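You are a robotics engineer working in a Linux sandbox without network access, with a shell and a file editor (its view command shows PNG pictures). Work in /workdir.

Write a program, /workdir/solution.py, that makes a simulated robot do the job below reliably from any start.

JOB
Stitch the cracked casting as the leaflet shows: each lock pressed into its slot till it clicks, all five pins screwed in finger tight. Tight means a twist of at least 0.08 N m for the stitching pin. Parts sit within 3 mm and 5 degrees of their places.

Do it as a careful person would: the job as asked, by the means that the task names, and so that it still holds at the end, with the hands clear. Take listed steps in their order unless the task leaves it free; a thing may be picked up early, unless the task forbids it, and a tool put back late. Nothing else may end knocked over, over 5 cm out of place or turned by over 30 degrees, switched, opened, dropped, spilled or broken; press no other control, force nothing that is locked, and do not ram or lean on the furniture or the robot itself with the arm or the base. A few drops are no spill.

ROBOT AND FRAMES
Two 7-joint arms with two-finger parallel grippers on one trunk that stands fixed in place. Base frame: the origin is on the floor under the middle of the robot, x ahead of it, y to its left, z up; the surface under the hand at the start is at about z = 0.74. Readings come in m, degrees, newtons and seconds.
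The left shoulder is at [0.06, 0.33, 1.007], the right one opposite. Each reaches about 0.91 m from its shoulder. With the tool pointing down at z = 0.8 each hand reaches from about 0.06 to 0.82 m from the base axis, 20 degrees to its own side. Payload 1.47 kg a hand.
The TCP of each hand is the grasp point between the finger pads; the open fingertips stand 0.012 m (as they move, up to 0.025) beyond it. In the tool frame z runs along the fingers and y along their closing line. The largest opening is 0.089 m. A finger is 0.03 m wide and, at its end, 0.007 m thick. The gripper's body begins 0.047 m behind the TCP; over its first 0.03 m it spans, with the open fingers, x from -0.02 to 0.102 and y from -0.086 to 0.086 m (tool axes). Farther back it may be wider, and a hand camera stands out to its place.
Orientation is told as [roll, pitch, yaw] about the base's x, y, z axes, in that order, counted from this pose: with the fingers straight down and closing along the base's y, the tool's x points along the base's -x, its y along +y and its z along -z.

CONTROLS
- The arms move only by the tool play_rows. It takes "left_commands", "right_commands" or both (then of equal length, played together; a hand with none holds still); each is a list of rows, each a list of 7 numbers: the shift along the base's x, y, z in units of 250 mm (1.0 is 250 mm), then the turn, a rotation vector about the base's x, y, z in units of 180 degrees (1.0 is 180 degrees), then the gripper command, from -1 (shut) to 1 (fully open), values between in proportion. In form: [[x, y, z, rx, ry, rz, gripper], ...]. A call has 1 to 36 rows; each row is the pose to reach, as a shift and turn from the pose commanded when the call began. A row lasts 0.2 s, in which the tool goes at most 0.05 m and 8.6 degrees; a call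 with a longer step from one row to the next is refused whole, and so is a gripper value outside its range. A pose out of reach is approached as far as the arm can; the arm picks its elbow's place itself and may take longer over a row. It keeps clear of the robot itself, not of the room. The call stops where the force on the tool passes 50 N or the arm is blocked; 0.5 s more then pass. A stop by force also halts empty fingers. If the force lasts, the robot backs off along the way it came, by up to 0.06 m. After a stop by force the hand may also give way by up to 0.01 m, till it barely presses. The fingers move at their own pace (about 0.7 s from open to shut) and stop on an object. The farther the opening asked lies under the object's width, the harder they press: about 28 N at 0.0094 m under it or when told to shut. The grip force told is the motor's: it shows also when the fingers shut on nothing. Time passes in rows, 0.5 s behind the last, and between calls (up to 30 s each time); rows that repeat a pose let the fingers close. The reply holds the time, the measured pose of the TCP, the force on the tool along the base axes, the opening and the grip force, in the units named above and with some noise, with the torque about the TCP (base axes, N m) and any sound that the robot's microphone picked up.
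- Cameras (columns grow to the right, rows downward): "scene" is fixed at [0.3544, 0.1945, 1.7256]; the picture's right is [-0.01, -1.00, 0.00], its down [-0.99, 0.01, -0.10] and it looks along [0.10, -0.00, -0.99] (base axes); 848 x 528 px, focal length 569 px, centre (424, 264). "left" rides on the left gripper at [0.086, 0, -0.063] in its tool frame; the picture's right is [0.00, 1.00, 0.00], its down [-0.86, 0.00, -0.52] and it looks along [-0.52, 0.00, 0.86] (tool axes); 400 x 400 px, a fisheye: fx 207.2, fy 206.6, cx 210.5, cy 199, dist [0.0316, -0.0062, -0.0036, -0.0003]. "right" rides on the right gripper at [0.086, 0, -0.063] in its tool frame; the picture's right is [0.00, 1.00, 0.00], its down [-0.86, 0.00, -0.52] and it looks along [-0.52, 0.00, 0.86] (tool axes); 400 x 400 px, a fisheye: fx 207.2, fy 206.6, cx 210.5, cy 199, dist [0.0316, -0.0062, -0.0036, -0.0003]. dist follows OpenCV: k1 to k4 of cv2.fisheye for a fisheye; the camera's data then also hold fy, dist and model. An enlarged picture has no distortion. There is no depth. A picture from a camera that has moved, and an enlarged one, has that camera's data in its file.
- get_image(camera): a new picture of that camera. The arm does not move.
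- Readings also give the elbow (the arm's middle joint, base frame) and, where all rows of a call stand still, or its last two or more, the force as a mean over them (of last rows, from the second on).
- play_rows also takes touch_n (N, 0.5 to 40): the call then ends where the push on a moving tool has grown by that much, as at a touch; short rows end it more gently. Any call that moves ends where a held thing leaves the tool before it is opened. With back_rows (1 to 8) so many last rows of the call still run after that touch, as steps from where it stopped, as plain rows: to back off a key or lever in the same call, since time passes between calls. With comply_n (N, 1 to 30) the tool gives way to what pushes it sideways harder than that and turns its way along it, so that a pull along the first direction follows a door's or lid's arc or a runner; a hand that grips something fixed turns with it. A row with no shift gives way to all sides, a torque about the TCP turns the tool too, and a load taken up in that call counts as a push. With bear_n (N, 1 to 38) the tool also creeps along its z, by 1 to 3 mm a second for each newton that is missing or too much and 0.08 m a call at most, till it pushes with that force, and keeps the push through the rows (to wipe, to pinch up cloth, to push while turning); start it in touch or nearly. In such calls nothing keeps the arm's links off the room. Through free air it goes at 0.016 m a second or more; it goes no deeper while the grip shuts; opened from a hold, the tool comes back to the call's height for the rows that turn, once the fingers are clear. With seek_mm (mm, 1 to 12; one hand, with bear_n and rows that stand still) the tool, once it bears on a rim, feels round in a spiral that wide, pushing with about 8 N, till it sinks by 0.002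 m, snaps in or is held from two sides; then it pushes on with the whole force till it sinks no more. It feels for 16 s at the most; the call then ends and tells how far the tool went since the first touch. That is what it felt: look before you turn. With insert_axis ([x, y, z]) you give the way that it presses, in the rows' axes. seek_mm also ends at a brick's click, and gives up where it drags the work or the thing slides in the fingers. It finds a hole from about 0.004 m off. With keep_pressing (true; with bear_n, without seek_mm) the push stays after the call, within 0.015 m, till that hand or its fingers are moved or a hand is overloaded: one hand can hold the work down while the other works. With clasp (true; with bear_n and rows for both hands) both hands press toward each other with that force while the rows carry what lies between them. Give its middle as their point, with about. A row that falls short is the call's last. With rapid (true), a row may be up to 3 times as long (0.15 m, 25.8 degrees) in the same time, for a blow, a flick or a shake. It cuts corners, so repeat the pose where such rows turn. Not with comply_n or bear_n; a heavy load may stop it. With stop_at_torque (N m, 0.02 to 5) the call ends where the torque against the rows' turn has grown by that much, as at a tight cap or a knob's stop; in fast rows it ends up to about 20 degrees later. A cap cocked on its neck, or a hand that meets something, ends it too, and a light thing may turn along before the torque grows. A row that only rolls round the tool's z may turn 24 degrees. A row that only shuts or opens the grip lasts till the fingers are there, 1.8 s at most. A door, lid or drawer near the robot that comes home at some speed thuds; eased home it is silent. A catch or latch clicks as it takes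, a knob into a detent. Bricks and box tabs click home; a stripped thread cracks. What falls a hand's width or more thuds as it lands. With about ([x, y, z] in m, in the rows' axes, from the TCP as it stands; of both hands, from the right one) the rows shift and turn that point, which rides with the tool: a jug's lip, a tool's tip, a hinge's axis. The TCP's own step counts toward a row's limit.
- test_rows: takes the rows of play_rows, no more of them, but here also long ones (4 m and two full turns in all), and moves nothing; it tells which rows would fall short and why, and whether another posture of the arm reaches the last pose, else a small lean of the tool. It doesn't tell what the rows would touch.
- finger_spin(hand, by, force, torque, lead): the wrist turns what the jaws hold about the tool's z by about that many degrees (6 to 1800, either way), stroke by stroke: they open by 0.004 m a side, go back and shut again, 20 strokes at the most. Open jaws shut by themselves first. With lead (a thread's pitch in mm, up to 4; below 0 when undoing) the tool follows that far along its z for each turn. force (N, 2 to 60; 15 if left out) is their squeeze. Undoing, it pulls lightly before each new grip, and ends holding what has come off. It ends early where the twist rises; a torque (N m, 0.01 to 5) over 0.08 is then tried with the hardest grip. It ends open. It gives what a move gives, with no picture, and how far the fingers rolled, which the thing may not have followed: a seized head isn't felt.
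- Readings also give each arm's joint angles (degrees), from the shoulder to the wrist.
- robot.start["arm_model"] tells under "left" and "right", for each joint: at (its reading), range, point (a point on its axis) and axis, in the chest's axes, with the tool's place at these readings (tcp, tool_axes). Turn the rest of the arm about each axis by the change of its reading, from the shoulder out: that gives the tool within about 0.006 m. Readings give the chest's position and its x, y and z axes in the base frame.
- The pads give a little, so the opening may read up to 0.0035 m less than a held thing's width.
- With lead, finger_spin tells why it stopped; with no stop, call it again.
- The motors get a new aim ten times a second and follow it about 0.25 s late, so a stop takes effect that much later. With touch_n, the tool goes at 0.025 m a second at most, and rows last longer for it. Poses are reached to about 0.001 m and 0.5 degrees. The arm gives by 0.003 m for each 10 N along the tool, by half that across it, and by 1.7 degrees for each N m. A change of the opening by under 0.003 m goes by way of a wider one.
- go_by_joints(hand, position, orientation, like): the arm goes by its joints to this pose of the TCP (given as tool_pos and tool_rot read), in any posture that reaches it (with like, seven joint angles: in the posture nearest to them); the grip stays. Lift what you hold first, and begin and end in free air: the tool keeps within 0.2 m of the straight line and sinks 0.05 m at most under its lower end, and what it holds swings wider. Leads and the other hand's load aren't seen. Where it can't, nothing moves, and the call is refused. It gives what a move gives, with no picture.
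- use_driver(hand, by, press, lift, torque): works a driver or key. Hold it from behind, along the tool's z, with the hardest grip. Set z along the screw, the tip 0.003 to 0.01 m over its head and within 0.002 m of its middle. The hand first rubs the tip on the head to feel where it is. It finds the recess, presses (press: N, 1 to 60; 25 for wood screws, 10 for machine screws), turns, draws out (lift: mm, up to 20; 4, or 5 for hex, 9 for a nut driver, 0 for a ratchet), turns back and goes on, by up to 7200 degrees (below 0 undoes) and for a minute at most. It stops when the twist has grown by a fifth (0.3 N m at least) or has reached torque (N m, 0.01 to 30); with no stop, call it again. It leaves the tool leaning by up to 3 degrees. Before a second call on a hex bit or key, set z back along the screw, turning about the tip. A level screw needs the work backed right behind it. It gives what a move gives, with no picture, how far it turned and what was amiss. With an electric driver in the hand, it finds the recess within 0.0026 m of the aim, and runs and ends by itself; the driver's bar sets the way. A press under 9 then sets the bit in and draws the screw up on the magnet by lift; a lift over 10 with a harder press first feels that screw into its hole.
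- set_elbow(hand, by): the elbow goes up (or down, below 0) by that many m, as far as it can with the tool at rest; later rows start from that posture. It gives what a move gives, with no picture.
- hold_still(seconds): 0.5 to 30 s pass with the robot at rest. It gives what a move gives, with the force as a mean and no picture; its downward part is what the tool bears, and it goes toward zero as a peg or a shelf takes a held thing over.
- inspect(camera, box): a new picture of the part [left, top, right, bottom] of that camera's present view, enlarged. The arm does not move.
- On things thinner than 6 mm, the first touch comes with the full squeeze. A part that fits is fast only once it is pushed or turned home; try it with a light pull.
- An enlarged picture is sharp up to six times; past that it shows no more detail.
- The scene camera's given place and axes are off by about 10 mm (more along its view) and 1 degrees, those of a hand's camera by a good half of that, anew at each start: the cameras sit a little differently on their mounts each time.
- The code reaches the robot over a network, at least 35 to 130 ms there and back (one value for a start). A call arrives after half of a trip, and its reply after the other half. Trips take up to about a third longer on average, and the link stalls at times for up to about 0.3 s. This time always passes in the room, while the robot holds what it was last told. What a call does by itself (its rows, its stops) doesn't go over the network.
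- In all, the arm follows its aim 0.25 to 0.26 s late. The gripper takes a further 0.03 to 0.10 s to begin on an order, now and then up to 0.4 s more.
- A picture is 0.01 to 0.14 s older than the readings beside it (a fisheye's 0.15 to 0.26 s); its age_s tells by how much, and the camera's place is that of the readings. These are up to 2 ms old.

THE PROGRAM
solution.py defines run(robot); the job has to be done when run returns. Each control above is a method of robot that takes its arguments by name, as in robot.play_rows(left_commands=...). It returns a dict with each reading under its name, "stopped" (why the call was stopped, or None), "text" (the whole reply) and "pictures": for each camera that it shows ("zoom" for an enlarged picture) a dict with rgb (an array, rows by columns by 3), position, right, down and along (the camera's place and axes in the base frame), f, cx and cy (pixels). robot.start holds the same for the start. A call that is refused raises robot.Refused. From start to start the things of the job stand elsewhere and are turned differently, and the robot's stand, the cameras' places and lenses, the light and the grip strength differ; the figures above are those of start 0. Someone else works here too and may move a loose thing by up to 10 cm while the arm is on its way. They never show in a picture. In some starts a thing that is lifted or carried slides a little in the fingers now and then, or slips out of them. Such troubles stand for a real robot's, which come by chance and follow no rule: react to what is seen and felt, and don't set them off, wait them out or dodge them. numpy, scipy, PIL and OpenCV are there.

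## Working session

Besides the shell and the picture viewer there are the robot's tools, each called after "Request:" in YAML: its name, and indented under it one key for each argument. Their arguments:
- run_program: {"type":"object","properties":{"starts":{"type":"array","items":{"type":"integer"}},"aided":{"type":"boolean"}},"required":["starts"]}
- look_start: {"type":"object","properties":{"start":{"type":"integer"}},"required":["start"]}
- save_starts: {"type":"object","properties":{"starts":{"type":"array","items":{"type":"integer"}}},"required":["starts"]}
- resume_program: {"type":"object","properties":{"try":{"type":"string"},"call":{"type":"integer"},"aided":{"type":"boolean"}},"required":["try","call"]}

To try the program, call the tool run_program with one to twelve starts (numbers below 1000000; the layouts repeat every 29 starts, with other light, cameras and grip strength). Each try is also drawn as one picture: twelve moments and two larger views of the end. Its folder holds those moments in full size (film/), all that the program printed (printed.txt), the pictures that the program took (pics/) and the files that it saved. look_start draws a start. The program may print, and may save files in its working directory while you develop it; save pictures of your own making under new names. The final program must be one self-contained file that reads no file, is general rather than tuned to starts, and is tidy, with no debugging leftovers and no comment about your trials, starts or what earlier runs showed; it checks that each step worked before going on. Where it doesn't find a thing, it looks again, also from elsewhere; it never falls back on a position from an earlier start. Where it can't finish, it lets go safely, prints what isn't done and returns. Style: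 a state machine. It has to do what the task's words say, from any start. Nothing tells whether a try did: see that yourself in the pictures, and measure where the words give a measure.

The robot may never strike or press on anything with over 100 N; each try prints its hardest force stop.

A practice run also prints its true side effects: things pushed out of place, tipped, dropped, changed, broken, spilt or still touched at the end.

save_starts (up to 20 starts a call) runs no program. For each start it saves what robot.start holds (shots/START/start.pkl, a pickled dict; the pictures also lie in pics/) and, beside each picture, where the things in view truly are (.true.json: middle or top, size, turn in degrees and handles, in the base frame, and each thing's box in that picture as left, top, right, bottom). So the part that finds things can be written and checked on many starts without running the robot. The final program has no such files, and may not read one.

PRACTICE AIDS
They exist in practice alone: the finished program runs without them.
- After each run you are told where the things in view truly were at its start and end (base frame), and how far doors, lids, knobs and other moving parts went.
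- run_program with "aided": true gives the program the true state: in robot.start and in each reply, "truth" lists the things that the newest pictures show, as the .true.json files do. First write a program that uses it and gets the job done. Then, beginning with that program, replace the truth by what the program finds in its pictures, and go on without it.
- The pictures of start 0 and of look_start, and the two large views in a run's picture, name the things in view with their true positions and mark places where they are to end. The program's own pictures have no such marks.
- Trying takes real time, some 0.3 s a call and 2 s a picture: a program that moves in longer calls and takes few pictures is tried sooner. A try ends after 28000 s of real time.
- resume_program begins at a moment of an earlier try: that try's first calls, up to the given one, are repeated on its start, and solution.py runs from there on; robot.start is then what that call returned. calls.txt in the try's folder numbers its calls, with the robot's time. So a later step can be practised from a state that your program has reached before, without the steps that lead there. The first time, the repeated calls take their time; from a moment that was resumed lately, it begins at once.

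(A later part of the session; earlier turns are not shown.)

```bash
cd /workdir && sed -n 350,425p solution.py; echo ......; sed -n 700,1020p solution.py
```

```text
            points = points[(points - camera[:3, 3]) @ camera[:3, 2] > 0.01]
            if len(points) > 2:
                hull = cv2.convexHull((16 * self.project(points)).round().astype(np.int32))
                cv2.fillConvexPoly(mask, hull, 1, shift=4)
        return mask

    def layer(self, name):
        """One of the images that are worked out from the picture (see the layer_ methods)."""
        if name not in self.cache:
            self.cache[name] = getattr(self, "layer_" + name)().astype(np.float32)
        return self.cache[name]

    def layer_rgb(self):
        smooth = cv2.GaussianBlur(np.float32(self.picture["rgb"]), (0, 0), 1.0 if self.dist is None else 0.6)
        return np.moveaxis(smooth * self.lens.gains, 2, 0)

    def layer_clear(self):
        """1 where the picture shows the room, 0 on the robot's own hand and outside the lens."""
        fingers, behind = gripper_pieces(round(1000 * self.opening))
        hidden = self.cover(fingers + behind[:1] + behind[4:], self.tool)
        if self.dist is not None:
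            rows, columns = np.indices(hidden.shape)
            hidden[np.hypot(columns - self.centre[0], rows - self.centre[1]) > 1.02 * self.focal[0]] = 1
        rim = 2 * math.ceil(self.lens.doubt * self.focal[0] / 0.11) + 1
        return 1 - cv2.dilate(hidden, np.ones((rim, rim), np.uint8), borderValue=1)

    def layer_blue(self):
        r, _, b = self.layer("rgb")
        return (b - r) / (b + r + 10)

    def layer_red(self):
        r, g, _ = self.layer("rgb")
        return (r - g) / (r + g + 10)

    def layer_slot_edge(self):
        green = self.layer("rgb")[1]
        return -green / max(np.percentile(green, 75), 20.0)

    def layer_glare(self):
        """1 where the light is mirrored so brightly that gold looks white, down to -1."""
        yellow = self.layer("rgb")[:2].min(0)
        stands_out = (yellow / (background(yellow, self.part_width) + 1) - 1.15) / 0.1
        return np.clip(np.maximum(np.minimum((yellow - 185) / 20, stands_out), (yellow - 240) / 50), -1, 1)

    def layer_gold_edge(self):
        r, g, b = self.layer("rgb")
        return np.maximum((np.minimum(r, 1.25 * g) - b) / (0.5 * (r + b) + 60), 0.8 * self.layer("glare") - 0.4)

    def layer_steel_edge(self):
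        return -np.log(self.layer("rgb").max(0) + 12)

    def layer_mat(self):
        """1 where a pixel looks like the mat, down to -1 where it does not; so too the next layers."""
        return np.clip(4 * self.layer("blue") / MAT_BLUE - 2.2, -1, 1)

    def layer_wood(self):
        return np.clip((-0.1 - self.layer("blue")) / 0.1, -1, 1)

    def layer_gold(self):
        warm = (-0.07 - self.layer("blue")) / 0.08
        yellow = (0.155 - self.layer("red")) / 0.025
        return self.evidence(np.maximum(np.minimum(warm, yellow), 0.9 * self.layer("glare") - 0.1))

    def layer_steel(self):
        brightest, blue, size = self.layer("rgb").max(0), self.layer("blue"), self.part_width
        around = cv2.morphologyEx(brightest, cv2.MORPH_CLOSE, np.ones((size, size), np.uint8))
        unlike = MAT_BLUE - blue
        if self.dist is None:
            around = np.minimum(around, 1.2 * background(brightest, size))
            unlike = np.abs(blue - background(blue, size))
        light = brightest / (around + 1)
        neutral = np.minimum(blue + 0.10, 0.09 - self.layer("red")) / 0.04
        dark = ((0.5 if self.dist is None else 0.62) - light) / 0.1
        grey = np.minimum((unlike - 0.32 * MAT_BLUE) / 0.03, (0.85 - light) / 0.1)
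        return self.evidence(np.minimum(np.maximum(dark, grey), neutral))

......
def fit_part(shape, frame, views, spread, yaw=0.0, above=-1.0):
    """Refine a part's pose on its edges. spread is for a shift and a turn in level axes of this yaw."""
    axes = turn([0, 0, yaw])

    def trial(values):
        return moved(frame, np.r_[axes @ values[:3], axes @ values[3:]])

    values, support = fit_edges(lambda values: [silhouette(view, shape, trial(values), above) for view in views],
                                lambda values, outline: outline.view.project(apply(trial(values), outline.points)),
                                spread, (0.003, 0.002, 0.0012, 0.0008, 0.0006))
    return trial(values), support


def fit_resting(shape, frame, views, evidence):
    """The best sighting near a pose in which the part keeps its height and its lean."""
    starts = [frame] if shape is not PIN else [frame, frame @ pose(np.zeros(3), turn([0, 0, 30]))]
    fits = [fit_part(shape, start, views, (0.003, 0.003, 0.0003, 0, 0, 20)) for start in starts]
    frame, support = max(fits, key=lambda fit: sum(fit[1]))
    return judge(shape, frame, views, evidence, support)


def fill(view, likeness, shape, frame, shifts):
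    """How much of the likeness image a part would cover, shifted by each of these from its pose."""
    step = max(1, round(0.0022 * view.scale(frame[:3, 3])))
    rows, columns = np.nonzero(view.cover(shape.pieces, frame)[::step, ::step])
    offsets = view.project(frame[:3, 3] + shifts) - view.project(frame[:3, 3])
    return view.sample(likeness, offsets[:, None] + step * np.c_[columns, rows]).sum(1) * step ** 2 / view.focal.prod()


def guess_poses(shapes, views, evidence, centre, radius, levels):
    """The few shapes and resting poses round centre that best cover the parts' colour in all views."""
    smooth = [cv2.GaussianBlur(likeness, (0, 0), 0.0007 * view.scale(centre))
              for view, likeness in zip(views, evidence)]
    shifts, guesses = grid(radius, 0.002), []
    for shape, level in product(shapes, levels):
        for index, axes in enumerate(shape.rests):
            frame = pose(np.r_[centre[:2] - (axes @ shape.middle)[:2], level + shape.rest_height(axes)], axes)
            areas = sum(fill(view, likeness, shape, frame, shifts) for view, likeness in zip(views, smooth))
            favour = 1.25 if index < len(shape.upright) else 1.0
            guesses.append((favour * areas.max(), shape, shifted(frame, shifts[areas.argmax()])))
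    guesses.sort(key=lambda guess: -guess[0])
    chosen = []
    for area, shape, frame in guesses:
        if area > max(0.6 * guesses[0][0], 0) and len(chosen) < 6 and all(
                kind is not shape or distance(frame, other) > 0.008 or np.linalg.norm(turn_between(frame, other)) > 25
                for kind, other in chosen):
            chosen.append((shape, frame))
    return chosen


def lengthened(part):
    """The longer locks, each with its pose, of which this part may be but one end."""
    extras = [(lock, lock.half[0] - part.shape.half[0]) for lock in LOCKS.values() if part.shape is not PIN]
    return [(lock, part.frame @ pose([side * extra, 0, 0])) for lock, extra in extras for side in (-1, 1) if extra > 0]


def step_on_top(shape, frame, view):
    """Whether a standing lock shows the step along its bottom: a dark line just inside the rim of its upper face."""
    rgb, size = cv2.GaussianBlur(np.float32(view.picture["rgb"]), (0, 0), 0.6), 0.0007 * view.scale(frame[:3, 3])
    disc = cv2.getStructuringElement(cv2.MORPH_ELLIPSE, (2 * round(size) + 1,) * 2)
    red, _, blue = cv2.split(cv2.morphologyEx(rgb, cv2.MORPH_CLOSE, disc))
    face = cv2.erode(red, None) > 0.6 * cv2.dilate(red, disc)
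    lines = (blue - rgb[..., 2]) / (blue + 10) * face * view.layer("clear")  # blue is the last colour to glare
    points, outward = np.hsplit(shape.top_rim, 2)
    pixels = view.project(apply(frame, points - np.arange(0.0004, 0.0015, 0.0001)[:, None, None] * outward))
    return np.percentile(view.sample(lines, pixels).max(0), 80) > 0.13


def step_at_top_end(shape, frame, view):
    """Whether a lock that lies on its side shows that step at the end to which its z points."""
    xs = np.arange(-shape.half[0], shape.half[0], 0.0002)[5:-5]
    aside = np.abs(xs[:, None] - lobe_places(len(shape.pieces) - 1)).min(1)
    ys = np.sign(frame[2, 1]) * np.sqrt(np.maximum(LOBE_RADIUS ** 2 - aside ** 2, WEB_HALF ** 2))
    zs = np.outer([1, -1], LOCK_HEIGHT / 2 - LEAD_IN * np.array([0.7, 1.1, 1.5, 1.9]))
    points = np.stack(np.broadcast_arrays(xs[:, None, None], ys[:, None, None], zs), -1)
    shades = view.sample(view.layer("rgb")[1], view.project(apply(frame, points)))
    at_top, at_bottom = np.abs(np.diff(shades)).mean((0, 2))
    return at_top > at_bottom


def right_way_up(lock, view):
    """The sighting of a lock, with its z set away from the step along its bottom."""
    frame = lock.topped(UP).frame
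    wrong = (step_on_top if frame[2, 2] > 0.7 else step_at_top_end)(lock.shape, frame, view)
    return lock.topped(-frame[:3, 2] if wrong else frame[:3, 2])


def fit_freely(part, views, evidence):
    """A sighting refined in all six freedoms, where that fits clearly better: the part may lean on something."""
    if part.support > 0.65:
        return part
    level = unit(np.cross(UP, part.frame[:3, part.shape.half.argmax()]))
    fits = [fit_part(part.shape, moved(part.frame, np.r_[UP * abs(tilt) / 3000, tilt * level]), views,
                     (0.003, 0.003, 0.004, 15, 15, 15)) for tilt in (0, 12, -12, 25, -25)]
    frame, support = max(fits, key=lambda fit: sum(fit[1]))
    return judge(part.shape, frame, views, evidence, support) if np.mean(support) > part.support + 0.12 else part


def locate(guesses, views, evidence, possible):
    """The possible sighting, near one of these shapes and poses, that best explains the views; or None."""
    sightings = [fit_resting(shape, frame, views, evidence) for shape, frame in guesses]
    if sightings:
        longer = lengthened(max(sightings, key=lambda sighting: sighting.merit))
        sightings += [fit_resting(shape, frame, views, evidence) for shape, frame in longer]
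    sightings.sort(key=lambda sighting: -sighting.merit)
    if len(views) > 1:
        sightings = [fit_freely(sighting, views, evidence) for sighting in sightings[:2]]
    return max(filter(possible, sightings), key=lambda sighting: sighting.merit, default=None)


def best_fit(shape, starts, views, spread, yaw=0.0, above=-1.0):
    """The best sighting that fits from any of these poses."""
    evidence = [view.layer(shape.colour) for view in views]
    fits = [fit_part(shape, start, views, spread, yaw, above) for start in starts]
    return max((judge(shape, frame, views, evidence, support) for frame, support in fits),
               key=lambda sighting: sighting.support + 0.5 * sighting.likeness)


def locate_held(shape, frame, view, felt):
    """A part between the fingers, which may have slid or swung in their plane from the pose expected.

    One picture hardly tells a sag from a shift along the pads; a sag is likelier, unless the height has been felt.
    """
    yaw, (across, spin) = tool_yaw(view.tool), (0.0, 8) if shape is PIN else (0.001, 0.5)
    along, sag = (0.003, 0.0) if felt else (0.0003, 0.003)
    plain = best_fit(shape, [frame], [view], (along, across, sag, 0, 0.4, spin), yaw)
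    if plain.support > (0.75 if felt else 0.42):
        return plain
    axes = turn([0, 0, yaw])
    shifts = [[0, 0, -2 * sag]] + [[x, 0, 0] for x in (-0.01, -0.005, 0, 0.005, 0.01)]
    starts = [moved(frame, np.r_[axes @ shift, axes @ [0, swing, 0]])
              for shift, swing in product(shifts, (-24, -12, 0, 12, 24))]
    slid = best_fit(shape, starts, [view], (0.004, across, sag, 0, 10, spin), yaw)
    return slid if slid.support > plain.support + 0.15 else plain


def locate_seated(seat, casting, view):
    """The part in a seat, at whatever depth."""
    spins = (0, 20, 40) if seat.shape is PIN else (0,)
    starts = [seat.frame(casting, depth) @ pose(np.zeros(3), turn([0, 0, spin]))
              for depth, spin in product(np.arange(seat.home_depth, 0.002, -0.0045), spins)]
    spread = (0.0003, 0.0003, 0.004, 0, 0, 15 if seat.shape is PIN else 0.5)
    return best_fit(seat.shape, starts, [view], spread, above=casting[2, 3] + 0.0015)


# ---------------------------------------------------------------------------- the work place

def from_above(views, layer, points):
    """A layer at these points, mainly from the views that look most steeply at them; 0 where none shows them."""
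    total, weights = 0.0, 1e-5
    for view in views:
        pixels = view.project(points)
        weight = view.sample(view.layer("clear"), pixels) * unit(view.camera[:3, 3] - points)[..., 2] ** 10
        total, weights = total + weight * view.sample(view.layer(layer), pixels), weights + weight
    return np.float32(total / weights)


def match_block(image, points, half, yaws, allowed):
    """The score and pose of the rectangle that is best set off from its surroundings in an image of points."""
    best = (0.0, None)
    around = level_grid(np.zeros(3), math.hypot(*half) + 0.02, points[0, 1, 0] - points[0, 0, 0])
    for yaw in yaws:
        beyond = (np.abs(around @ turn([0, 0, yaw]))[..., :2] - half).max(-1)
        inside, band = beyond < 0, (beyond >= 0) & (beyond < 0.016)
        scores = cv2.filter2D(image, -1, inside / inside.sum() - band / band.sum()) * allowed / 2
        if scores.max() > best[0]:
            best = (scores.max(), pose(points.reshape(-1, 3)[scores.argmax()], turn([0, 0, yaw])))
    return best


class Bench:
    """What is known of the work place: its large things, the loose parts, and the parts in their seats."""

    def __init__(self):
        self.casting = self.mat = self.rack = self.leaflet = None
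        self.views = []  # the wide views that the map is made of
        self.loose, self.doubted = [], []  # sightings, and places where one was not borne out
        self.told = None  # the pose of a loose lock whose way up is known
        self.filled, self.done = set(), set()  # seats with a part in them, and those where it is home

    def map_out(self, view):
        """Find the mat, the foot of the leaflet and the rack, with the help of one more wide view."""
        views = self.views = self.views[:7] + [view]
        plane = pose([*self.casting[:2, 3], TABLE], self.casting[:3, :3])
        local = level_grid(np.zeros(3), 0.6, 0.004)
        points = apply(plane, local)
        mat = from_above(views, "mat", points)
        labels, count = ndimage.label(ndimage.binary_opening(mat > 0, iterations=2))
        if not count:
            return
        spots = local[labels == 1 + np.bincount(labels.ravel())[1:].argmax()]
        low, high = spots.min(0), spots.max(0)
        if self.mat is not None:
            known = apply(inverse(plane) @ self.mat.frame, [-self.mat.half, self.mat.half])
            low, high = np.minimum(low, known.min(0)), np.maximum(high, known.max(0))
        self.mat = Box(plane @ pose((low + high) / 2), (high - low) / 2)

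        behind = self.mat.spans(points, -0.02) & (points[..., 0] > self.casting[0, 3] + LUGS_HALF[0])
        ahead = -heading(plane[:3, 0])
        score, strip = match_block(-mat, local, (0.016, LEAFLET_HALF_WIDTH), ahead + np.arange(-25, 26), behind)
        if score > 0.3:
            self.leaflet = plane @ strip @ pose([-0.016, 0, 0])

        wood = from_above(views, "wood", points + UP * 2 * RACK_HALF[2]) * self.mat.spans(points)
        score, rack = match_block(wood, local, RACK_HALF[:2], range(0, 180, 3), self.mat.spans(points))
        if score > 0.6:
            self.rack = Box(shifted(plane @ rack, UP * RACK_HALF[2]), np.array(RACK_HALF))

    def track_casting(self, view, held=()):
        """Follow the casting, which is not fixed, in a close view of it. Tells whether it is there."""
        casting = refit_casting(view, self.casting, self.filled,
                                [*held, *((part.shape, part.frame) for part in self.loose)])
        self.casting = self.casting if casting is None else casting
        return casting is not None

    def platforms(self):
        """The things that a part can lie on, besides the mat."""
        plate = Box(self.casting @ pose([0, 0, -CASTING_HEIGHT / 2]), np.array([*PLATE_HALF, CASTING_HEIGHT / 2]))
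        return [plate] + ([] if self.rack is None else [self.rack])

    def leaflet_box(self):
        face = self.leaflet @ pose(np.zeros(3), turn([0, -LEAFLET_SLOPE, 0]))
        half = np.array([LEAFLET_FACE / 2, LEAFLET_HALF_WIDTH + 0.005, 0.07])
        return Box(face @ pose(half * [1, 0, -1]), half)

    def parts(self, without=()):
        """Shape and pose of each known part, but for these sightings and seats."""
        loose = [(part.shape, part.frame) for part in self.loose if not any(part is other for other in without)]
        return loose + [(seat.shape, seat.frame(self.casting, seat.home_depth if seat in self.done else seat.depth))
                        for seat in self.filled if not any(seat is other for other in without)]

    def obstacles(self, without=()):
        """Boxes round all that stands on the table, what may stand beside the mat, and the wall behind it."""
        if self.casting is None:
            return []
        boxes = self.platforms() + [shape.box(frame) for shape, frame in self.parts(without)]
        boxes.append(Box(self.casting @ pose([0, 0, LUGS_HALF[2] - CASTING_HEIGHT]), np.array(LUGS_HALF)))
        if self.leaflet is not None:
            boxes.append(self.leaflet_box())
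        if self.mat is not None and self.mat.half[1] > 0.33:
            boxes += [Box(self.mat.frame @ pose([0, side * (self.mat.half[1] + 0.24), 0]), np.array([0.6, 0.2, 0.055]))
                      for side in (-1, 1)]
        if self.mat is not None and self.mat.half[0] > 0.28:
            boxes.append(Box(self.mat.frame @ pose([self.mat.half[0] + 0.1, 0, 0]), np.array([0.1, 1.0, 1.0])))
        return boxes

    def levels(self, point, radius):
        """Heights of the surfaces on which a part near this point may rest."""
        locks = [seat.shape.box(seat.frame(self.casting, seat.depth)) for seat in self.done if seat.shape is not PIN]
        tops = sorted({round(box.top, 3) for box in self.platforms() + locks if box.spans(point, radius)})
        return tops + [TABLE] * (not any(box.spans(point, -radius - 0.01) for box in self.platforms()))

    def evidence(self, view, colour, without=()):
        """A view's likeness to a colour, less what the other known parts explain."""
        known = np.zeros(view.layer(colour).shape, np.uint8)
        for shape, frame in self.parts(without):
            size = 2 * math.ceil(0.002 * view.scale(frame[:3, 3])) + 1
            known |= cv2.dilate(view.cover(shape.pieces, frame), np.ones((size, size), np.uint8))
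        return np.where(known, np.minimum(view.layer(colour), 0), view.layer(colour))

    def spots(self, view, colour, thorough):
        """Places where a wide view shows this colour unexplained; on the casting and the mat's edge if thorough."""
        likeness = self.evidence(view, colour)
        if self.leaflet is not None:
            box = self.leaflet_box()
            skin = taper(*[((-box.half[0], box.half[0]), (-box.half[1], box.half[1]), z)
                           for z in (-box.half[2], box.half[2] + 0.004)], 0.02)
            skin = apply(box.frame, skin)
            likeness = likeness * (1 - view.cover([skin[skin[:, 2] > TABLE - 0.005]], np.eye(4)))
        points = level_grid(np.array([*view.camera[:2, 3], TABLE + 0.015]), 1.15 * (view.camera[2, 3] - TABLE), 0.002)
        found = (view.sample(likeness, view.project(points)) > 0.3) & self.mat.spans(points, 0.01)
        labels, count = ndimage.label(ndimage.binary_closing(ndimage.binary_opening(found), iterations=2))
        blobs = [points[labels == label] for label in range(1, count + 1)]
        around = ring(0.045 if colour == "gold" else 0.02, 0.0)
        places = [blob.mean(0) for blob in blobs if 12 <= len(blob) <= 1500
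                  and view.sample(view.layer("clear"), view.project(blob.mean(0) + around)).mean() > 0.85]
        plain = [self.mat.spans(place, -0.02) and not self.platforms()[0].spans(place, 0.008) for place in places]
        return [*compress(places, plain), *compress(places, np.logical_not(plain) & thorough)]

    def can_rest(self, part, without=()):
        """Whether a part could stay so: one that leans needs something to lean on."""
        skin = apply(part.frame, part.shape.skin)
        if skin[:, 2].min() < TABLE - 0.002:
            return False
        if np.abs(part.frame[2, :3]).max() > 0.97 or (part.shape is PIN and abs(part.frame[2, 2]) < 0.25):
            return True
        return any(box.top > skin[:, 2].min() + 0.003 and box.distances(skin).min() < 0.008
                   for box in self.obstacles(without))

    def knows_way_up(self, part):
        return (part.shape is not PIN and self.told is not None and distance(part.frame, self.told) < 0.015
                and abs(part.frame[:3, 2] @ self.told[:3, 2]) > 0.8)

    def sight(self, colour, views, centre, radius, earlier=()):
        """The part of this colour that the views show round centre, or None. earlier holds its last sighting."""
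        evidence = [self.evidence(view, colour, earlier) for view in views]
        shapes = [shape for shape in (PIN, *LOCKS.values()) if shape.colour == colour]
        guesses = guess_poses(shapes, views, evidence, centre, radius, self.levels(centre, radius))
        guesses += [(part.shape, part.frame) for part in earlier]
        found = locate(guesses, views, evidence, lambda part: part.likeness > 0.3 and self.can_rest(part, earlier))
        return found.topped(self.told[:3, 2]) if found is not None and self.knows_way_up(found) else found

    def note(self, colour, view, spot, thorough):
        """Take note of the part, loose or in a seat, that a close view of a spot shows."""
        for seat in SEATS:
            if (seat not in self.filled and seat.shape.colour == colour
                    and math.hypot(*(seat.frame(self.casting, 0)[:3, 3] - spot)[:2]) < 0.018):
                part = locate_seated(seat, self.casting, view)
                if part.sure and part.support > 0.7:
                    self.filled.add(seat)
                    return
        part = self.sight(colour, [view], spot, 0.022)
        if part is not None and all(np.linalg.norm(part.middle - other.middle) > 0.008 for other in self.loose):
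            doubts = sum(np.linalg.norm(part.middle - place) < 0.015 for place in self.doubted)
            wanted = thorough and part.likeness > 0.6 and part.shape in self.missing()
            if part.support > (0.33 if wanted else 0.5) + 0.1 * doubts:
                self.loose.append(part)

    def stock(self):
        """How many parts of each shape are known to lie about, less those that the empty seats need."""
        stock = Counter(part.shape for part in self.loose)
```

```bash
cd /workdir && sed -n 1020,1450p solution.py
```

```text
        stock = Counter(part.shape for part in self.loose)
        stock.subtract(seat.shape for seat in SEATS if seat not in self.filled)
        return stock

    def missing(self):
        return -self.stock()

    def forget(self, part):
        self.loose = [other for other in self.loose if other is not part]

    def forget_unlikely(self, view):
        """Drop the parts in view in whose place the mat is bare, and those of a shape of which there are too many."""
        stock = self.stock()
        for part in self.loose:
            mask = view.cover(part.shape.pieces, part.frame) * view.layer("clear") > 0
            likeness = view.layer(part.shape.colour)[mask]
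            if len(likeness) > 60 and (stock[part.shape] > 0 or np.mean(likeness < -0.9) > 0.75):
                self.forget(part)


# ---------------------------------------------------------------------------- an arm

class Trouble(Exception):
    """A step did not work."""


def sweep(start, end, yaw_turn=None, step=ROW_SHIFT):
    """Poses, a row apart, on the straight way from start to end; yaw_turn tells which way round."""
    if yaw_turn is None:
        yaw_turn = wrap(tool_yaw(end) - tool_yaw(start))
    tilt = turn_between(start, pose(end[:3, 3], turn([0, 0, -yaw_turn]) @ end[:3, :3]))
    count = math.ceil(max(distance(start, end) / step, np.linalg.norm(tilt + UP * yaw_turn) / ROW_TURN, 1))
    return [pose(start[:3, 3] + share * (end - start)[:3, 3],
                 turn([0, 0, share * yaw_turn]) @ turn(share * tilt) @ start[:3, :3])
            for share in np.arange(1, count + 1) / count]


def lifted(tool, by):
    """The pose drawn back by so much, as steeply as can be in the plane of the finger pads."""
    return shifted(tool, by * unit(UP - tool[2, 1] * tool[:3, 1]))


class Hand:
    """One arm with its gripper and its camera. Moves are counted from the measured pose, so errors do not add up."""

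    def __init__(self, robot, side):
        self.robot, self.side, self.sign = robot, side, 1 if side == "left" else -1
        self.shoulder = np.array(SHOULDER) * [1, self.sign, 1]
        self.ease = pose([0.42, 0.25 * self.sign, 1.0], tool_axes(180))
        self.tool = self.opening = self.roll = self.force = None
        self.read(robot.start)
        self.asked, self.clicked = self.opening, False
        self.wide_picture = robot.start["pictures"][side]
        self.lens = Lens(self.wide_picture, self.tool)

    def read(self, reply):
        axes = Rotation.from_euler("xyz", reply[self.side + "_tool_rot"], degrees=True).as_matrix()
        self.tool = pose(reply[self.side + "_tool_pos"], axes @ TOOL_DOWN)
        self.opening, self.force = reply[self.side + "_grip_width"], np.array(reply[self.side + "_wrist_force"])
        self.roll = self.sign * reply[self.side + "_joint angles"][6]  # grows with the tool's yaw

    def call(self, control, **arguments):
        try:
            reply = getattr(self.robot, control)(**arguments)
        except self.robot.Refused as refusal:
            raise Trouble(f"{control} was refused: {refusal}") from refusal
        if self.side + "_tool_pos" in reply:
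            self.read(reply)
        self.clicked |= any(line.startswith("heard") and ("snap" in line or "click" in line)
                            for line in reply["text"].splitlines())
        return reply

    # What the arm can do

    def spare(self, tool):
        """How much farther the arm could stretch at this pose."""
        wrist = tool[:3, 3] - WRIST_BACK * tool[:3, 2] - self.shoulder
        along = wrist @ tool[:3, 2]
        return ARM_LENGTH - math.hypot(along, math.sqrt(max(wrist @ wrist - along ** 2, 0)) - WRIST_OFFSET)

    def pulled(self, tool, by):
        """The pose, drawn so far towards the shoulder on the level."""
        return shifted(tool, by * unit((self.shoulder - tool[:3, 3]) * [1, 1, 0]))

    def within_reach(self, tool, spare=0.015):
        for _ in range(4):
            tool = self.pulled(tool, max(spare - self.spare(tool), 0))
        return tool

    def bearing(self, tool):
        """The tool's yaw, counted from the direction in which the arm reaches."""
        return tool_yaw(tool) - heading(tool[:3, 3] - WRIST_BACK * tool[:3, 2] - self.shoulder)

    def roll_at(self, tool):
        """About where the last joint stands at this pose."""
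        return wrap(self.bearing(tool) - 180)

    @property
    def flipped(self):
        """Whether the wrist has turned over, as it may where the tool passes the line of the forearm."""
        return abs(wrap(self.roll - self.roll_at(self.tool))) > 70

    @property
    def at_ease(self):
        return distance(self.tool, self.ease) < 0.01 and not self.flipped

    def yaw_turns(self, goal):
        """The turns of the yaw that lead to a pose and that the last joint may allow, the safest first."""
        short = wrap(tool_yaw(goal) - tool_yaw(self.tool))
        roll = self.roll + short + wrap(self.bearing(goal) - self.bearing(self.tool) - short)
        ways = sorted((abs(roll + extra), short + extra) for extra in (-360, 0, 360))
        return [yaw_turn for end, yaw_turn in ways if end < 205]

    def rows(self, poses):
        rows, last = [], np.zeros(3)
        for tool in poses:
            short = turn_between(self.tool, tool)
            last = min(short, short - 360 * unit(short), key=lambda vector: np.linalg.norm(vector - last))
            rows.append([*((tool - self.tool)[:3, 3] / 0.25).tolist(), *(last / 180).tolist(),
                         float(np.clip(2 * self.asked / OPENING_MAX - 1, -1, 1))])
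        return {self.side + "_commands": rows}

    def can_follow(self, poses):
        few = poses[::-math.ceil(len(poses) / 18)][::-1]
        return "every row is in reach" in self.call("test_rows", **self.rows(few))["text"]

    # Moves

    def follow(self, poses, **options):
        """Play these poses, one a row. Tells why it stopped short, or None."""
        calls = math.ceil(len(poses) / ROWS_MAX)
        for part in np.array_split(np.array(poses), calls):
            reply = self.call("play_rows", **self.rows(part), **options)
            if reply["stopped"] or "out of reach" in reply["text"]:
                return reply["stopped"] or "out of reach"
        return None

    def move(self, goal, step=ROW_SHIFT, **options):
        return self.follow(sweep(self.tool, goal, step=step), **options)

    def shift(self, vector, step=ROW_SHIFT, **options):
        return self.move(shifted(self.tool, vector), step, **options)

    def grip(self, opening):
        self.asked = opening
        self.follow([self.tool])

    def unwind(self):
        """Rise clear of the work, and go by the joints into the arm's plain posture."""
        for height in (0.87, 0.95):
            self.move(self.within_reach(shifted(self.tool, UP * max(height - self.tool[2, 3], 0)), 0.004))
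        if 0.82 < self.tool[2, 3] < 0.9:  # the wrist is at its ends: straighten it
            axes = tool_axes(tool_yaw(self.tool) - math.copysign(20, self.roll))
            self.move(self.within_reach(pose([*self.tool[:2, 3], 0.95], axes)))
        self.shift([min(0.48 - self.tool[0, 3], 0), 0, 0])
        if self.tool[2, 3] < 0.9:
            raise Trouble(f"the {self.side} hand cannot rise")
        self.call("go_by_joints", hand=self.side, position=self.ease[:3, 3].tolist(), orientation=[0, 0, 180],
                  like=PLAIN_POSTURE)
        self.steady()

    def relax(self):
        """Take the strain off the arm, which gives like a spring."""
        if np.linalg.norm(self.force) > 4:
            self.shift(self.force * ARM_GIVE)

    def twist(self, start, angle, sink=0.0, **options):
        """Roll the upright tool about its own axis from this pose on, sinking as it goes."""
        count = math.ceil(abs(angle) / ROW_ROLL)
        return self.follow([moved(start, share * np.array([0, 0, -sink, 0, 0, angle]))
                            for share in np.arange(int(start is self.tool), count + 1) / count], **options)

    def settle(self, goal, point, tolerance):
        """Work the tool into a pose till this point (tool axes) is so near its place on the level."""
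        for attempt in range(8):
            miss, off = apply(goal, point) - apply(self.tool, point), turn_between(self.tool, goal)
            slack = 1 + 0.12 * attempt
            if math.hypot(*miss[:2]) < slack * tolerance and abs(miss[2]) < 0.0015 and np.abs(off).max() < 0.5 * slack:
                return
            change = np.r_[(goal - self.tool)[:3, 3], off]
            self.move(moved(self.tool, change * (0.7 if attempt else 1.0)), 0.01)

    # Pictures

    def steady(self):
        for _ in range(4):
            before = self.tool
            self.call("hold_still", seconds=0.5)
            if distance(before, self.tool) < 0.0004:
                return

    def look(self, point=None, radius=0.0):
        """A wide view, or an enlarged one of so much round a point. The arm should be steady."""
        if point is None:
            picture = self.call("get_image", camera=self.side)["pictures"][self.side]
        else:
            wide = View(self.wide_picture, self.lens, self.tool, self.opening)
            size = np.array(self.wide_picture["rgb"].shape[1::-1])
            half = int(np.clip(radius * wide.scale(point), 25, 100))
            column, row = np.clip(wide.project(point), half, size - half).astype(int).tolist()
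            box = [column - half, row - half, column + half, row + half]
            picture = self.call("inspect", camera=self.side, box=box)["pictures"]["zoom"]
        return View(picture, self.lens, self.tool, self.opening)


# ---------------------------------------------------------------------------- planning

Way = namedtuple("Way", "across width line depth cost aside", defaults=[0.0])
Grip = namedtuple("Grip", "cost hand part tool width opening held")
Place = namedtuple("Place", "cost tool seat frame")


@lru_cache(maxsize=None)
def gripper_points(opening_mm):
    """Points on the gripper's skin, with the extra room that each is to be given."""
    fingers, behind = map(np.vstack, gripper_pieces(opening_mm))
    return np.vstack([fingers, behind]), np.r_[np.zeros(len(fingers)), np.full(len(behind), 0.004)]


def gap(points, boxes, extra=0.0):
    """The least distance of these points from the table and the boxes, up to 0.02."""
    extra = np.broadcast_to(extra, len(points))
    least = min(0.02, (points[:, 2] - extra).min() - TABLE)
    for box in boxes:
        low = points[:, 2] < box.top + 0.024
        if low.any():
            least = min(least, (box.distances(points[low]) - extra[low]).min())
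    return least


def gripper_gap(tool, opening, boxes):
    points, extra = gripper_points(round(1000 * opening))
    return gap(apply(tool, points), boxes, extra)


def over_floor(tool, openings, floor):
    """The pose, lifted if need be till the fingers clear a surface at this height at both openings."""
    lowest = min(tool[2] @ [0, 0, fingertip(width), 1] - np.abs(tool[2, :2]) @ [FINGER_HALF_WIDTH, width / 2 + 0.007]
                 for width in openings)
    return shifted(tool, UP * max(floor + 0.0018 - lowest, 0))


def letting_go(grip):
    """The openings before and after a part is let go."""
    return grip.width, min(grip.width + 0.008, OPENING_MAX)


def reach_cost(hand, tool, lift=HOVER):
    """What it costs to work at a pose and to leave it again; infinite if the arm cannot."""
    spare = min(hand.spare(tool), hand.spare(lifted(tool, lift)) + 0.004)
    if spare < 0.008 or tool_lean(tool) > 62:
        return math.inf
    return 150 * max(0.025 - spare, 0) + max(abs(hand.roll_at(tool)) - 135, 0) / 5


def room_cost(tool, openings, boxes):
    """What the lack of room round the gripper costs; infinite if it would touch."""
    if min(gripper_gap(tool, opening, boxes) for opening in openings) < 0.001:
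        return math.inf
    return 700 * max(0.0055 - gripper_gap(shifted(tool, UP * 0.004), max(openings), boxes), 0)


def routes(hand, goal):
    """Ways to a pose: straight, then ever higher and ever closer to the robot."""
    for height, pull in ((0, 0), (0.845, 0), (0.87, 0), (0.91, 0), (0.88, 0.07), (0.93, 0.14), (1.0, 0.2)):
        up, over = [hand.within_reach(shifted(tool, UP * (height - tool[2, 3])), 0.004) if tool[2, 3] < height else tool
                    for tool in (hand.tool, goal)]
        stations = [hand.tool, up, hand.pulled(up, pull), hand.pulled(over, pull), over, goal]
        for yaw_turn in hand.yaw_turns(goal):
            legs = [sweep(start, end, yaw_turn * (i == 2)) for i, (start, end) in enumerate(zip(stations, stations[1:]))
                    if i == 2 or distance(start, end) > 0.0005]
            yield [tool for leg in legs for tool in leg + leg[-1:]][:-1]


def plan_route(hand, goal, opening, boxes, load=None, then=()):
    """A clear way to a pose and on to the poses then, or None. load holds points in tool axes."""
    def room(tool):
        gripper = min(gripper_gap(tool, width, boxes) for width in {opening, round(hand.opening, 3)})
        return gripper if load is None else min(gripper, gap(apply(tool, load), boxes))

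    needed, tests = min(0.012, room(hand.tool) - 0.001, room(goal) - 0.001), 0
    for route in routes(hand, goal):
        between = [shifted(b, (a - b)[:3, 3] / 2) for a, b in zip([hand.tool] + route, route)]
        if tests < 6 and all(hand.spare(tool) > 0 for tool in route) and all(
                room(tool) >= needed for tool in route + between):
            tests += 1
            if hand.can_follow(route + list(then)):
                return route
    return None


def ways_to_grip(part):
    """The directions in which the fingers can close on a part, each with the line along which they meet it.

    depth is how far the fingertips go past that line's middle, which lies aside from the origin along z.
    """
    x, y, z = part.frame[:3, :3].T
    if part.shape is not PIN:
        line = z * LOCK_HEIGHT / 2
        ways = [Way(y, 2 * LOBE_RADIUS, line, 0.001, 0), Way(y, 2 * LOBE_RADIUS, line, -0.003, 2.5),
                Way(z, LOCK_HEIGHT, y * LOBE_RADIUS, 0.002, 1), Way(x, 2 * part.shape.half[0], line, 0.002, 5)]
    elif z[2] > 0.98:
        ways = [Way(turn(z * spin) @ y, HEAD_FLATS, z * HEAD_HALF, 0.0035, 0) for spin in (0, 60, 120)]
    else:
        level = unit(np.cross(UP, z))
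        ways = [Way(level, 1.1 * HEAD_FLATS, z * HEAD_HALF, 0.0035, 0), Way(level, 0.0095, z * 0.008, 0.003, 4, -0.021),
                Way(z, 2 * PIN.half[2], level * 0.004, 0.003, 6, PIN.middle[2])]
    return [way._replace(across=side * way.across) for way in ways if abs(way.across[2]) < 0.6 for side in (1, -1)]


def failure_cost(tool, failed):
    """Poses near those that failed before cost more."""
    return 5 * sum(distance(tool, other) < 0.02 and np.linalg.norm(turn_between(tool, other)) < 15 for other in failed)


def grip_styles(part):
    """Each way to grip with each pitch, bank, offset along the pads and play of the fingers, the plainest first."""
    lean = round(angle_between(part.frame[:3, 2], UP))
    pitches = {0, 12, -12, 24, -24, 35, -35, 45, 55} | ({lean, -lean} if 5 < lean < 50 else set())
    banks, offsets = (0, 10, -10, 20, -20), (0, 0.006, -0.006, 0.011, -0.011)
    styles = product(ways_to_grip(part), pitches, banks, offsets, (0.016, 0.008))
    return sorted(((way.cost + abs(pitch) / 12 + abs(bank) / 3 + 150 * abs(offset) + 1.2 * (play < 0.01),
                    way, pitch, bank, offset, play) for way, pitch, bank, offset, play in styles),
                  key=lambda style: style[0])


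def make_grip(hand, part, cost, way, pitch, bank, offset, play):
    """The grip of this style; None if it is out of reach or holds too little of the part."""
    middle = apply(part.frame, UP * way.aside)
    floor = max(part.frame[2, 3] - part.shape.rest_height(part.frame[:3, :3]), TABLE)
    yaw, opening = heading(way.across) - 90, min(way.width + play, OPENING_MAX)
    axes = tool_axes(yaw, pitch, math.degrees(math.asin(way.across[2])) + bank)
    tool = pose(middle - axes @ [offset, 0, fingertip(way.width) - way.depth], axes)
    if hand.spare(tool) < 0:
        return None
    tool = over_floor(tool, (way.width, opening), floor)
    line = apply(inverse(tool), middle + np.linspace(-1, 1, 33)[:, None] * way.line)
    on_pad = (np.abs(line[:, 0]) < FINGER_HALF_WIDTH) & (line[:, 2] < fingertip(way.width))
    overlap = 2 * np.linalg.norm(way.line) * on_pad.mean()
    if overlap < 0.004:
        return None
    cost += (reach_cost(hand, tool) + 500 * max(way.depth + 0.0075 - overlap, 0)
             + abs(hand.roll_at(tool) - hand.roll) / 150 + 2 * distance(tool, hand.tool))
    squared = pose(middle, turn(bank * turn([0, 0, yaw])[:, 0]) @ part.frame[:3, :3]) @ pose(-UP * way.aside)
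    return Grip(cost, hand, part, tool, way.width, opening, inverse(tool) @ squared)


def spun(frame, spins):
    """The pose, turned about the vertical by each of these angles."""
    return [moved(frame, np.array([0, 0, 0, 0, 0, spin])) for spin in spins]


def straightened(shape, held):
    """A part's pose in the tool, set along the tool's axis if it is that within what can be seen."""
    axis = np.sign(held[2, 2]) * UP
    if angle_between(held[:3, 2], axis) > 1.5:
        return held
    axes = turn(np.degrees(np.cross(held[:3, 2], axis))) @ held[:3, :3]
    return pose(apply(held, shape.foot) - axes @ shape.foot, axes)


def ready_to_screw(held):
    """Whether a pin held like this lies on the tool's axis."""
    return angle_between(held[:3, 2], -UP) < 0.5 and math.hypot(*held[:2, 3]) < 0.0018


def seat_places(bench, grip, seats):
    """Tool poses that put the part into one of these seats."""
    shape, hand = grip.part.shape, grip.hand
    for seat in seats:
        spins = range(0, 360, 20) if shape is PIN else (0, 180)
        for frame in spun(seat.frame(bench.casting, seat.depth), spins):
            exact = frame @ inverse(grip.held)
            tool = over_floor(exact, letting_go(grip), bench.casting[2, 3])
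            cost = reach_cost(hand, tool, 0.04) + 300 * distance(tool, exact)
            if shape is PIN:
                cost += 10 * (np.linalg.norm(frame[:3, 3] - hand.shoulder) - 0.4)
                cost += max(60 - hand.roll_at(tool), 0) / 100 if ready_to_screw(grip.held) else 3
            if seat.depth - distance(tool, exact) > 0.0035:
                yield Place(cost + abs(hand.roll_at(tool) - hand.roll_at(grip.tool)) / 150, tool, seat, frame)


def free_spots(bench, lead, boxes):
    """Places on the mat with room all round, which the leading arm reaches with ease."""
    points = apply(bench.mat.frame, grid(0.5, 0.03))
    points = points[bench.mat.spans(points, -0.06)]
    room = np.min([box.distances(points + UP * 0.005) for box in boxes], 0)
    if bench.leaflet is not None:
        room = np.minimum(room, bench.leaflet_box().distances(points + UP * 0.005) - 0.05)
    easy = np.array([lead.spare(pose(point + UP * 0.1, TOOL_DOWN)) > 0.05 for point in points])
    return points[easy & (room >= min(0.06, room[easy].max(initial=0) - 0.01))]


def tipping_cost(hand, spot, direction, width, boxes):
    """What it will cost to take a part at this spot so that it can be tipped up from this direction."""
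    axes, openings = tool_axes(heading(direction), 55), (width, min(width + 0.016, OPENING_MAX))
    tool = over_floor(pose(spot - 0.01 * axes[:, 2], axes), openings, TABLE + 0.003)
    crowded = room_cost(tool, openings, [Box(box.frame, box.half + 0.008) for box in boxes])
    return min(reach_cost(hand, tool) + crowded, 15) + angle_between(direction, -spot * [1, 1, 0]) / 20


def mat_rests(bench, hand, lead, part):
    """Costs and poses for a part set down on the mat: upright, or so that it can be tipped by a quarter from there."""
    shape, lay, boxes, rests = part.shape, part.frame[:3, :3], bench.obstacles([part]), []
    lays = [] if lay[2, 2] > 0.9 else [(32, lay, 2)]  # each with its cost and its axis that is to come up next
    if lay[2, 2] < -0.9:
        lays = [(32, turn([90, 0, 0]), 2), (32, turn([-90, 0, 0]), 2), (60, lay, 1)]
    spots = sorted(free_spots(bench, lead, boxes),
                   key=lambda spot: np.linalg.norm(spot - part.middle) + np.linalg.norm(spot - hand.shoulder))
    for spot in spots[:16:2]:
        rests += [(10, frame) for frame in spun(pose(spot + UP * shape.rest_height(np.eye(3))), range(0, 360, 30))]
        for cost, lay, axis in lays if np.linalg.norm(spot - part.middle) > 0.04 else ():
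            rests += [(cost + tipping_cost(lead, spot, frame[:3, axis], 2 * shape.half[0], boxes), frame)
                      for frame in spun(pose(spot + UP * shape.rest_height(lay), lay), range(0, 360, 30))]
    return rests


def mat_places(grip, rests):
    """Tool poses that set the part down in one of these poses."""
    shape, hand = grip.part.shape, grip.hand
    for cost, frame in rests:
        exact = frame @ inverse(grip.held)
        tool = over_floor(exact, letting_go(grip), TABLE)
        if distance(tool, exact) < (0.001 if shape is PIN else 0.012):
            way = 2 * distance(tool, grip.tool) + abs(hand.roll_at(tool) - hand.roll_at(grip.tool)) / 150
            cost += 3 * (shape is PIN) + reach_cost(hand, tool) + 300 * distance(tool, exact) + way
            yield Place(cost, tool, None, frame)


def best_place(places, grip, boxes, failed=()):
    best = None
```

```bash
cd /workdir && sed -n 1450,1760p solution.py
```

```text
    best = None
    for place in sorted(places, key=lambda place: place.cost):
        if place.cost >= (math.inf if best is None else best.cost):
            break
        cost = place.cost + room_cost(place.tool, letting_go(grip), boxes) + failure_cost(place.tool, failed)
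        if cost < (math.inf if best is None else best.cost):
            best = place._replace(cost=cost)
    return best


def plan_place(bench, grip, seats, rests, failed=()):
    """Where a part in this grip is best put: into a seat if that can be done, else on the mat."""
    boxes = bench.obstacles([grip.part])
    place = best_place(seat_places(bench, grip, seats), grip, boxes, failed)
    if place is None or place.cost > 14:
        place = best_place([*mat_places(grip, rests), *filter(None, [place])], grip, boxes, failed)
    return place


def plan_grip(bench, hand, part, seats, rests, failed, bound=math.inf):
    """The cheapest grip on a part, counting where it can be put; None if all cost more than bound."""
    boxes, best, onward = bench.obstacles([part]), None, {}
    for style in grip_styles(part):
        if style[0] >= bound:
            break
        grip = make_grip(hand, part, *style)
        if grip is None:
            continue
        kind = (grip.width, *grip.held[:3, 2].round(1), *grip.held[:3, 3].round(3))
        if grip.cost + onward.get(kind, 0) >= bound:
            continue
        cost = grip.cost + room_cost(grip.tool, (grip.width, grip.opening), boxes) + failure_cost(grip.tool, failed)
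        if cost < bound:
            if kind not in onward:
                place = plan_place(bench, grip, seats, rests)
                onward[kind] = math.inf if place is None else place.cost
            if cost + onward[kind] < bound:
                bound = cost + onward[kind]
                best = grip._replace(cost=bound)
    return best


def plan_upright(bench, hand, seat, yaws, height, opening, roll=None):
    """The best pose, of these yaws, with the tool upright over a seat and its fingertips at this height."""
    position = apply(bench.casting, [seat.x, seat.y, 0]) * [1, 1, 0] + UP * (height + fingertip(opening))
    boxes, roll = bench.obstacles([seat]), hand.roll if roll is None else roll
    tools = [pose(position, tool_axes(yaw)) for yaw in yaws]
    costs = [reach_cost(hand, tool, 0.04) + room_cost(tool, [opening], boxes) + abs(hand.roll_at(tool) - roll) / 60
             for tool in tools]
    return tools[np.argmin(costs)] if min(costs) < math.inf else None


# ---------------------------------------------------------------------------- the job

class State(Enum):
    MAKE_ROOM = auto()
    FIND_CASTING = auto()
    CALIBRATE = auto()
    SEARCH = auto()
    CHOOSE = auto()
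    EXAMINE = auto()
    PICK = auto()
    CARRY = auto()
    ALIGN = auto()
    INSERT = auto()
    SET_DOWN = auto()
    PRESS = auto()
    PULL = auto()
    REGRIP = auto()
    SCREW = auto()
    VERIFY = auto()
    RECOVER = auto()
    LEAVE = auto()
    END = auto()


class Job:
    """The state machine. Each state is the method of its name, which returns the next state."""

    def __init__(self, robot):
        self.hands = [Hand(robot, "left"), Hand(robot, "right")]
        self.hand = self.lead = self.hands[0]  # the one at work, and the one nearer to the casting
        self.bench = Bench()
        self.grip = self.place = self.seat = None  # the part in work, where it goes, and the seat in work
        self.holding = self.casting_seen = False
        self.lost_at = None  # where a part was last known to be before it went astray
        self.dropped, self.confirmed = set(), set()  # shapes that have fallen, and seats whose part has felt fast
        self.failed, self.tries = [], Counter()  # tool poses that did not work, and how often each thing was tried

    def run(self):
        state = State.MAKE_ROOM
        while state is not State.END:
            try:
                state = getattr(self, state.name.lower())()
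            except (Trouble, ArithmeticError, ValueError, cv2.error) as trouble:
                print(f"{state.name}: {trouble}")
                self.tries["troubles"] += 1
                if state is State.LEAVE:
                    state = State.END
                else:
                    state = State.RECOVER if self.tries["troubles"] < TROUBLES_MAX else State.LEAVE
        left = [seat.name for seat in SEATS if seat not in self.bench.done]
        print("Not done: " + ", ".join(left) if left else "All six locks are pressed in and all five pins are tight.")

    # Moves that several states make

    def count(self, what):
        self.tries[what] += 1
        return self.tries[what]

    def check_hold(self):
        if self.holding and self.hand.opening < 0.55 * min(self.grip.width, HEAD_FLATS):
            self.holding, self.lost_at = False, self.hand.tool[:3, 3]
            self.dropped.add(self.grip.part.shape)
            raise Trouble(f"the {self.grip.part.shape.name} has slipped out")

    def travel(self, goal, opening=None, then=()):
        """Go to a pose through free air. Empty fingers take this opening, if one is given."""
        hand = self.hand
        load = apply(self.grip.held, self.grip.part.shape.skin) if self.holding else None
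        stay = self.holding or opening is None
        needs = (goal, round(hand.opening if stay else opening, 3), self.bench.obstacles(), load, then)
        route = None if hand.flipped and tool_lean(goal) < 20 else plan_route(hand, *needs)
        if route is None and not hand.at_ease:
            hand.unwind()
            self.check_hold()
            route = plan_route(hand, *needs)
        if route is None:
            raise Trouble(f"the {hand.side} hand has no clear way to {goal[:3, 3].round(3)}")
        hand.asked = hand.asked if stay else opening
        stopped = hand.follow(route)
        self.check_hold()
        if distance(hand.tool, goal) > 0.015 or np.linalg.norm(turn_between(hand.tool, goal)) > 6:
            raise Trouble(f"the {hand.side} hand did not arrive ({stopped})")

    def withdraw(self, height):
        self.hand.move(self.hand.within_reach(lifted(self.hand.tool, height), 0.002), 0.02)
        self.check_hold()

    def let_go(self):
        if self.hand.asked < self.hand.opening - 0.002:
            self.hand.grip(min(self.hand.opening + 0.01, OPENING_MAX))
        self.holding = False

    def close_on(self, tool, width, name):
        """Come down on a pose with open fingers, and shut them on something of this width."""
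        hand = self.hand
        above = lifted(tool, max((hand.tool - tool)[2, 3] - 0.004, 0.0))
        stopped = hand.follow(sweep(hand.tool, above, step=0.005) + sweep(above, tool, step=0.005), touch_n=6)
        if stopped and distance(hand.tool, tool) > 0.0025:
            raise Trouble(f"the fingers met something on their way to the {name}")
        if not stopped:
            hand.settle(tool, np.zeros(3), 0.0009)
        hand.grip(0.0)
        if not width - 0.004 < hand.opening < width + 0.0035:
            raise Trouble(f"the fingers shut to {1000 * hand.opening:.0f} mm, not on the {name}")

    def park(self):
        self.travel(pose([0.33, 0.5 * self.hand.sign, 1.05], tool_axes(-90 * self.hand.sign)))

    def take_hand(self, hand):
        if hand is not self.hand and not self.holding:
            self.park()
            self.hand = hand

    def overview(self, spot, side, height=0.25):
        """A wide view from over a spot, with the camera on the gripper's left (1) or right (-1)."""
        hand = self.hand
        tool = hand.within_reach(pose([spot[0], spot[1] - 0.075 * side, TABLE + height], tool_axes(-90 * side, 10)))
        for _ in range(10):
            if gripper_gap(tool, OPENING_MAX, self.bench.obstacles()) < 0.02:
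                tool = hand.pulled(tool, 0.02)
        self.travel(tool, OPENING_MAX)
        hand.steady()
        return hand.look()

    def open_seats(self):
        """The empty seats of the leaflet's present step."""
        shape = next(seat.shape for seat in SEATS if seat not in self.bench.done)
        return [seat for seat in SEATS if seat.shape is shape and seat not in self.bench.filled]

    def plan_fetch(self, hand, part, bound=math.inf):
        rests = mat_rests(self.bench, hand, self.lead, part)
        return plan_grip(self.bench, hand, part, self.open_seats(), rests, self.failed, bound)

    def resume(self):
        """The state in which the work goes on."""
        if not self.casting_seen:
            return State.FIND_CASTING
        if self.holding:
            return State.CARRY if self.count("carry") < 7 else State.SET_DOWN
        return State.SEARCH if self.bench.missing() else State.CHOOSE

    # Finding things

    def make_room(self):
        self.hand = self.hands[1]
        self.park()
        self.hand = self.lead
        return State.FIND_CASTING

    def find_casting(self):
        bench, top = self.bench, TABLE + CASTING_HEIGHT
        for x, y in ((0.55, 0.22), (0.55, 0.0), (0.55, 0.45), (0.42, 0.15)):
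            view = self.overview((x, y * self.hand.sign), self.hand.sign)
            score, casting = match_casting(view, np.array([*view.camera[:2, 3], top]), 0.3, range(0, 360, 6), 0.003)
            if score > 0.45:
                near = self.overview((min(casting[0, 3], 0.62), casting[1, 3] + 0.05 * self.hand.sign), self.hand.sign)
                yaws = heading(casting[:3, 0]) + np.arange(-5, 6)
                score, casting = match_casting(near, casting[:3, 3], 0.04, yaws, 0.002)
                if score > 0.5:
                    bench.casting, self.casting_seen = casting, True
                    self.lead = min(self.hands, key=lambda hand: np.linalg.norm(casting[:3, 3] - hand.shoulder))
                    if self.hand.lens.calibrated and bench.track_casting(self.hand.look(casting[:3, 3], 0.12)):
                        return self.resume()
                    balance_colours(self.hand.lens, [view, near], [casting, casting])
                    bench.map_out(view)
                    bench.map_out(near)
                    return State.CALIBRATE
        self.take_hand(self.hands[self.hand is self.hands[0]])
        raise Trouble("the casting is not to be seen")

    def calibrate(self):
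        """Fit the camera's mount to close views of the casting from several sides."""
        hand, bench, views = self.hand, self.bench, []
        extra = 17 * (self.count(("calibrate", hand.side)) - 1)
        for yaw, pitch, along in ((-90, 0, 0.05), (180, 0, 0.06), (180, -15, 0),
                                  (180, 20, 0), (180, 0, -0.06), (90, 0, -0.05)):
            target = bench.casting[:3, 3] + [0, along * hand.sign, 0]
            axes = tool_axes(hand.sign * (yaw + extra), pitch)
            tool = hand.within_reach(pose(target - 0.1 * axes[:, 2], axes))
            if gripper_gap(tool, 0.06, bench.obstacles()) > 0.015 and abs(hand.roll_at(tool)) < 150:
                self.travel(tool, 0.06)
                hand.steady()
                views.append(hand.look(target, 0.08))
        known = not hand.lens.calibrated and any(other.lens.calibrated for other in self.hands)
        casting = calibrate(hand.lens, views, bench.casting, 0.0003 if known else 0.012, bench.filled)
        if casting is None:
            self.casting_seen = known
            raise Trouble(f"the {hand.side} camera's views of the casting do not agree")
        bench.casting = bench.casting if known else casting
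        return self.resume()

    def fit_for_work(self, hand):
        return hand.lens.calibrated or self.tries["calibrate", hand.side] < 4

    def stations(self):
        """Where to look from, in turn: hand, spot, the camera's side, height, and whether to be thorough."""
        lead, other, sign = self.lead, self.hands[self.lead is self.hands[0]], self.lead.sign
        centre = self.bench.casting[:2, 3] + np.array([0.015, 0.025]) * (self.tries["search"] % 3 - 1)
        if self.lost_at is not None:
            for side in (self.hand.sign, -self.hand.sign):
                yield self.hand, self.lost_at[:2], side, 0.19, True
        for x, y in ((-0.02, -0.22), (-0.02, 0.02), (-0.02, 0.27)):
            yield lead, centre + [x, y * sign], sign * (1 if y > -0.1 else -1), 0.25, False
        for x, y in ((0.1, 0.3), (-0.14, 0.28), (-0.14, 0.0), (0.06, 0.03), (-0.14, -0.24)):
            yield lead, centre + [x, y * sign], sign * (1 if y > 0.01 else -1), 0.2, True
        for x, y in ((0.1, -0.28), (-0.1, -0.25), (0.0, -0.05)):
            yield other, centre + [x, y * sign], -sign, 0.2, True

    def scan(self, view, thorough):
        """Look closely at whatever in a wide view may be a part that is missing."""
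        bench = self.bench
        bench.forget_unlikely(view)
        for colour, size in (("gold", 0.06), ("steel", 0.035)):
            seen = []
            while any(shape.colour == colour for shape in bench.missing()) and len(seen) < 16:
                spots = [spot for spot in bench.spots(view, colour, thorough)
                         if all(np.linalg.norm(spot - other) > 0.006 for other in seen)]
                if not spots:
                    break
                seen.append(spots[0])
                spot, close = spots[0], self.hand.look(spots[0], size)
                glimpse = bench.sight(colour, [close], spot, 0.022)
                if glimpse is not None and math.hypot(*(glimpse.middle - spot)[:2]) > 0.008:
                    spot, close = glimpse.middle, self.hand.look(glimpse.middle, size)
                bench.note(colour, close, spot, thorough)

    def search(self):
        """Look from one station after another till every part is known. At first, three are needed for the map."""
        bench, first = self.bench, self.count("search") == 1
        for index, (hand, spot, side, height, thorough) in enumerate(self.stations()):
            if not bench.missing() and not (first and index < 3):
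                break
            if self.fit_for_work(hand):
                self.take_hand(hand)
                if not hand.lens.calibrated:
                    return State.CALIBRATE
                try:
                    view = self.overview(spot, side, height)
                except Trouble as trouble:
                    print(f"SEARCH: {trouble}")
                    continue
                if first:
                    bench.map_out(view)
                self.scan(view, thorough)
        self.lost_at = None
        return State.CHOOSE

    def choose(self):
        """Take the leaflet's next step with the hand and the part that make it easiest."""
        bench = self.bench
        if len(bench.done) == len(SEATS):
            return State.LEAVE
        shape = next(seat.shape for seat in SEATS if seat not in bench.done)
        hands = sorted(filter(self.fit_for_work, self.hands), key=lambda hand: hand is not self.hand)
        unfinished = [(hand, seat) for hand in hands for seat in SEATS if seat in bench.filled - bench.done
                      and reach_cost(hand, pose(seat.frame(bench.casting, -0.02)[:3, 3], tool_axes(180))) < 2]
        best = None
        for hand in hands:
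            change = 0 if hand is self.hand else 4 if hand.lens.calibrated else 7
```

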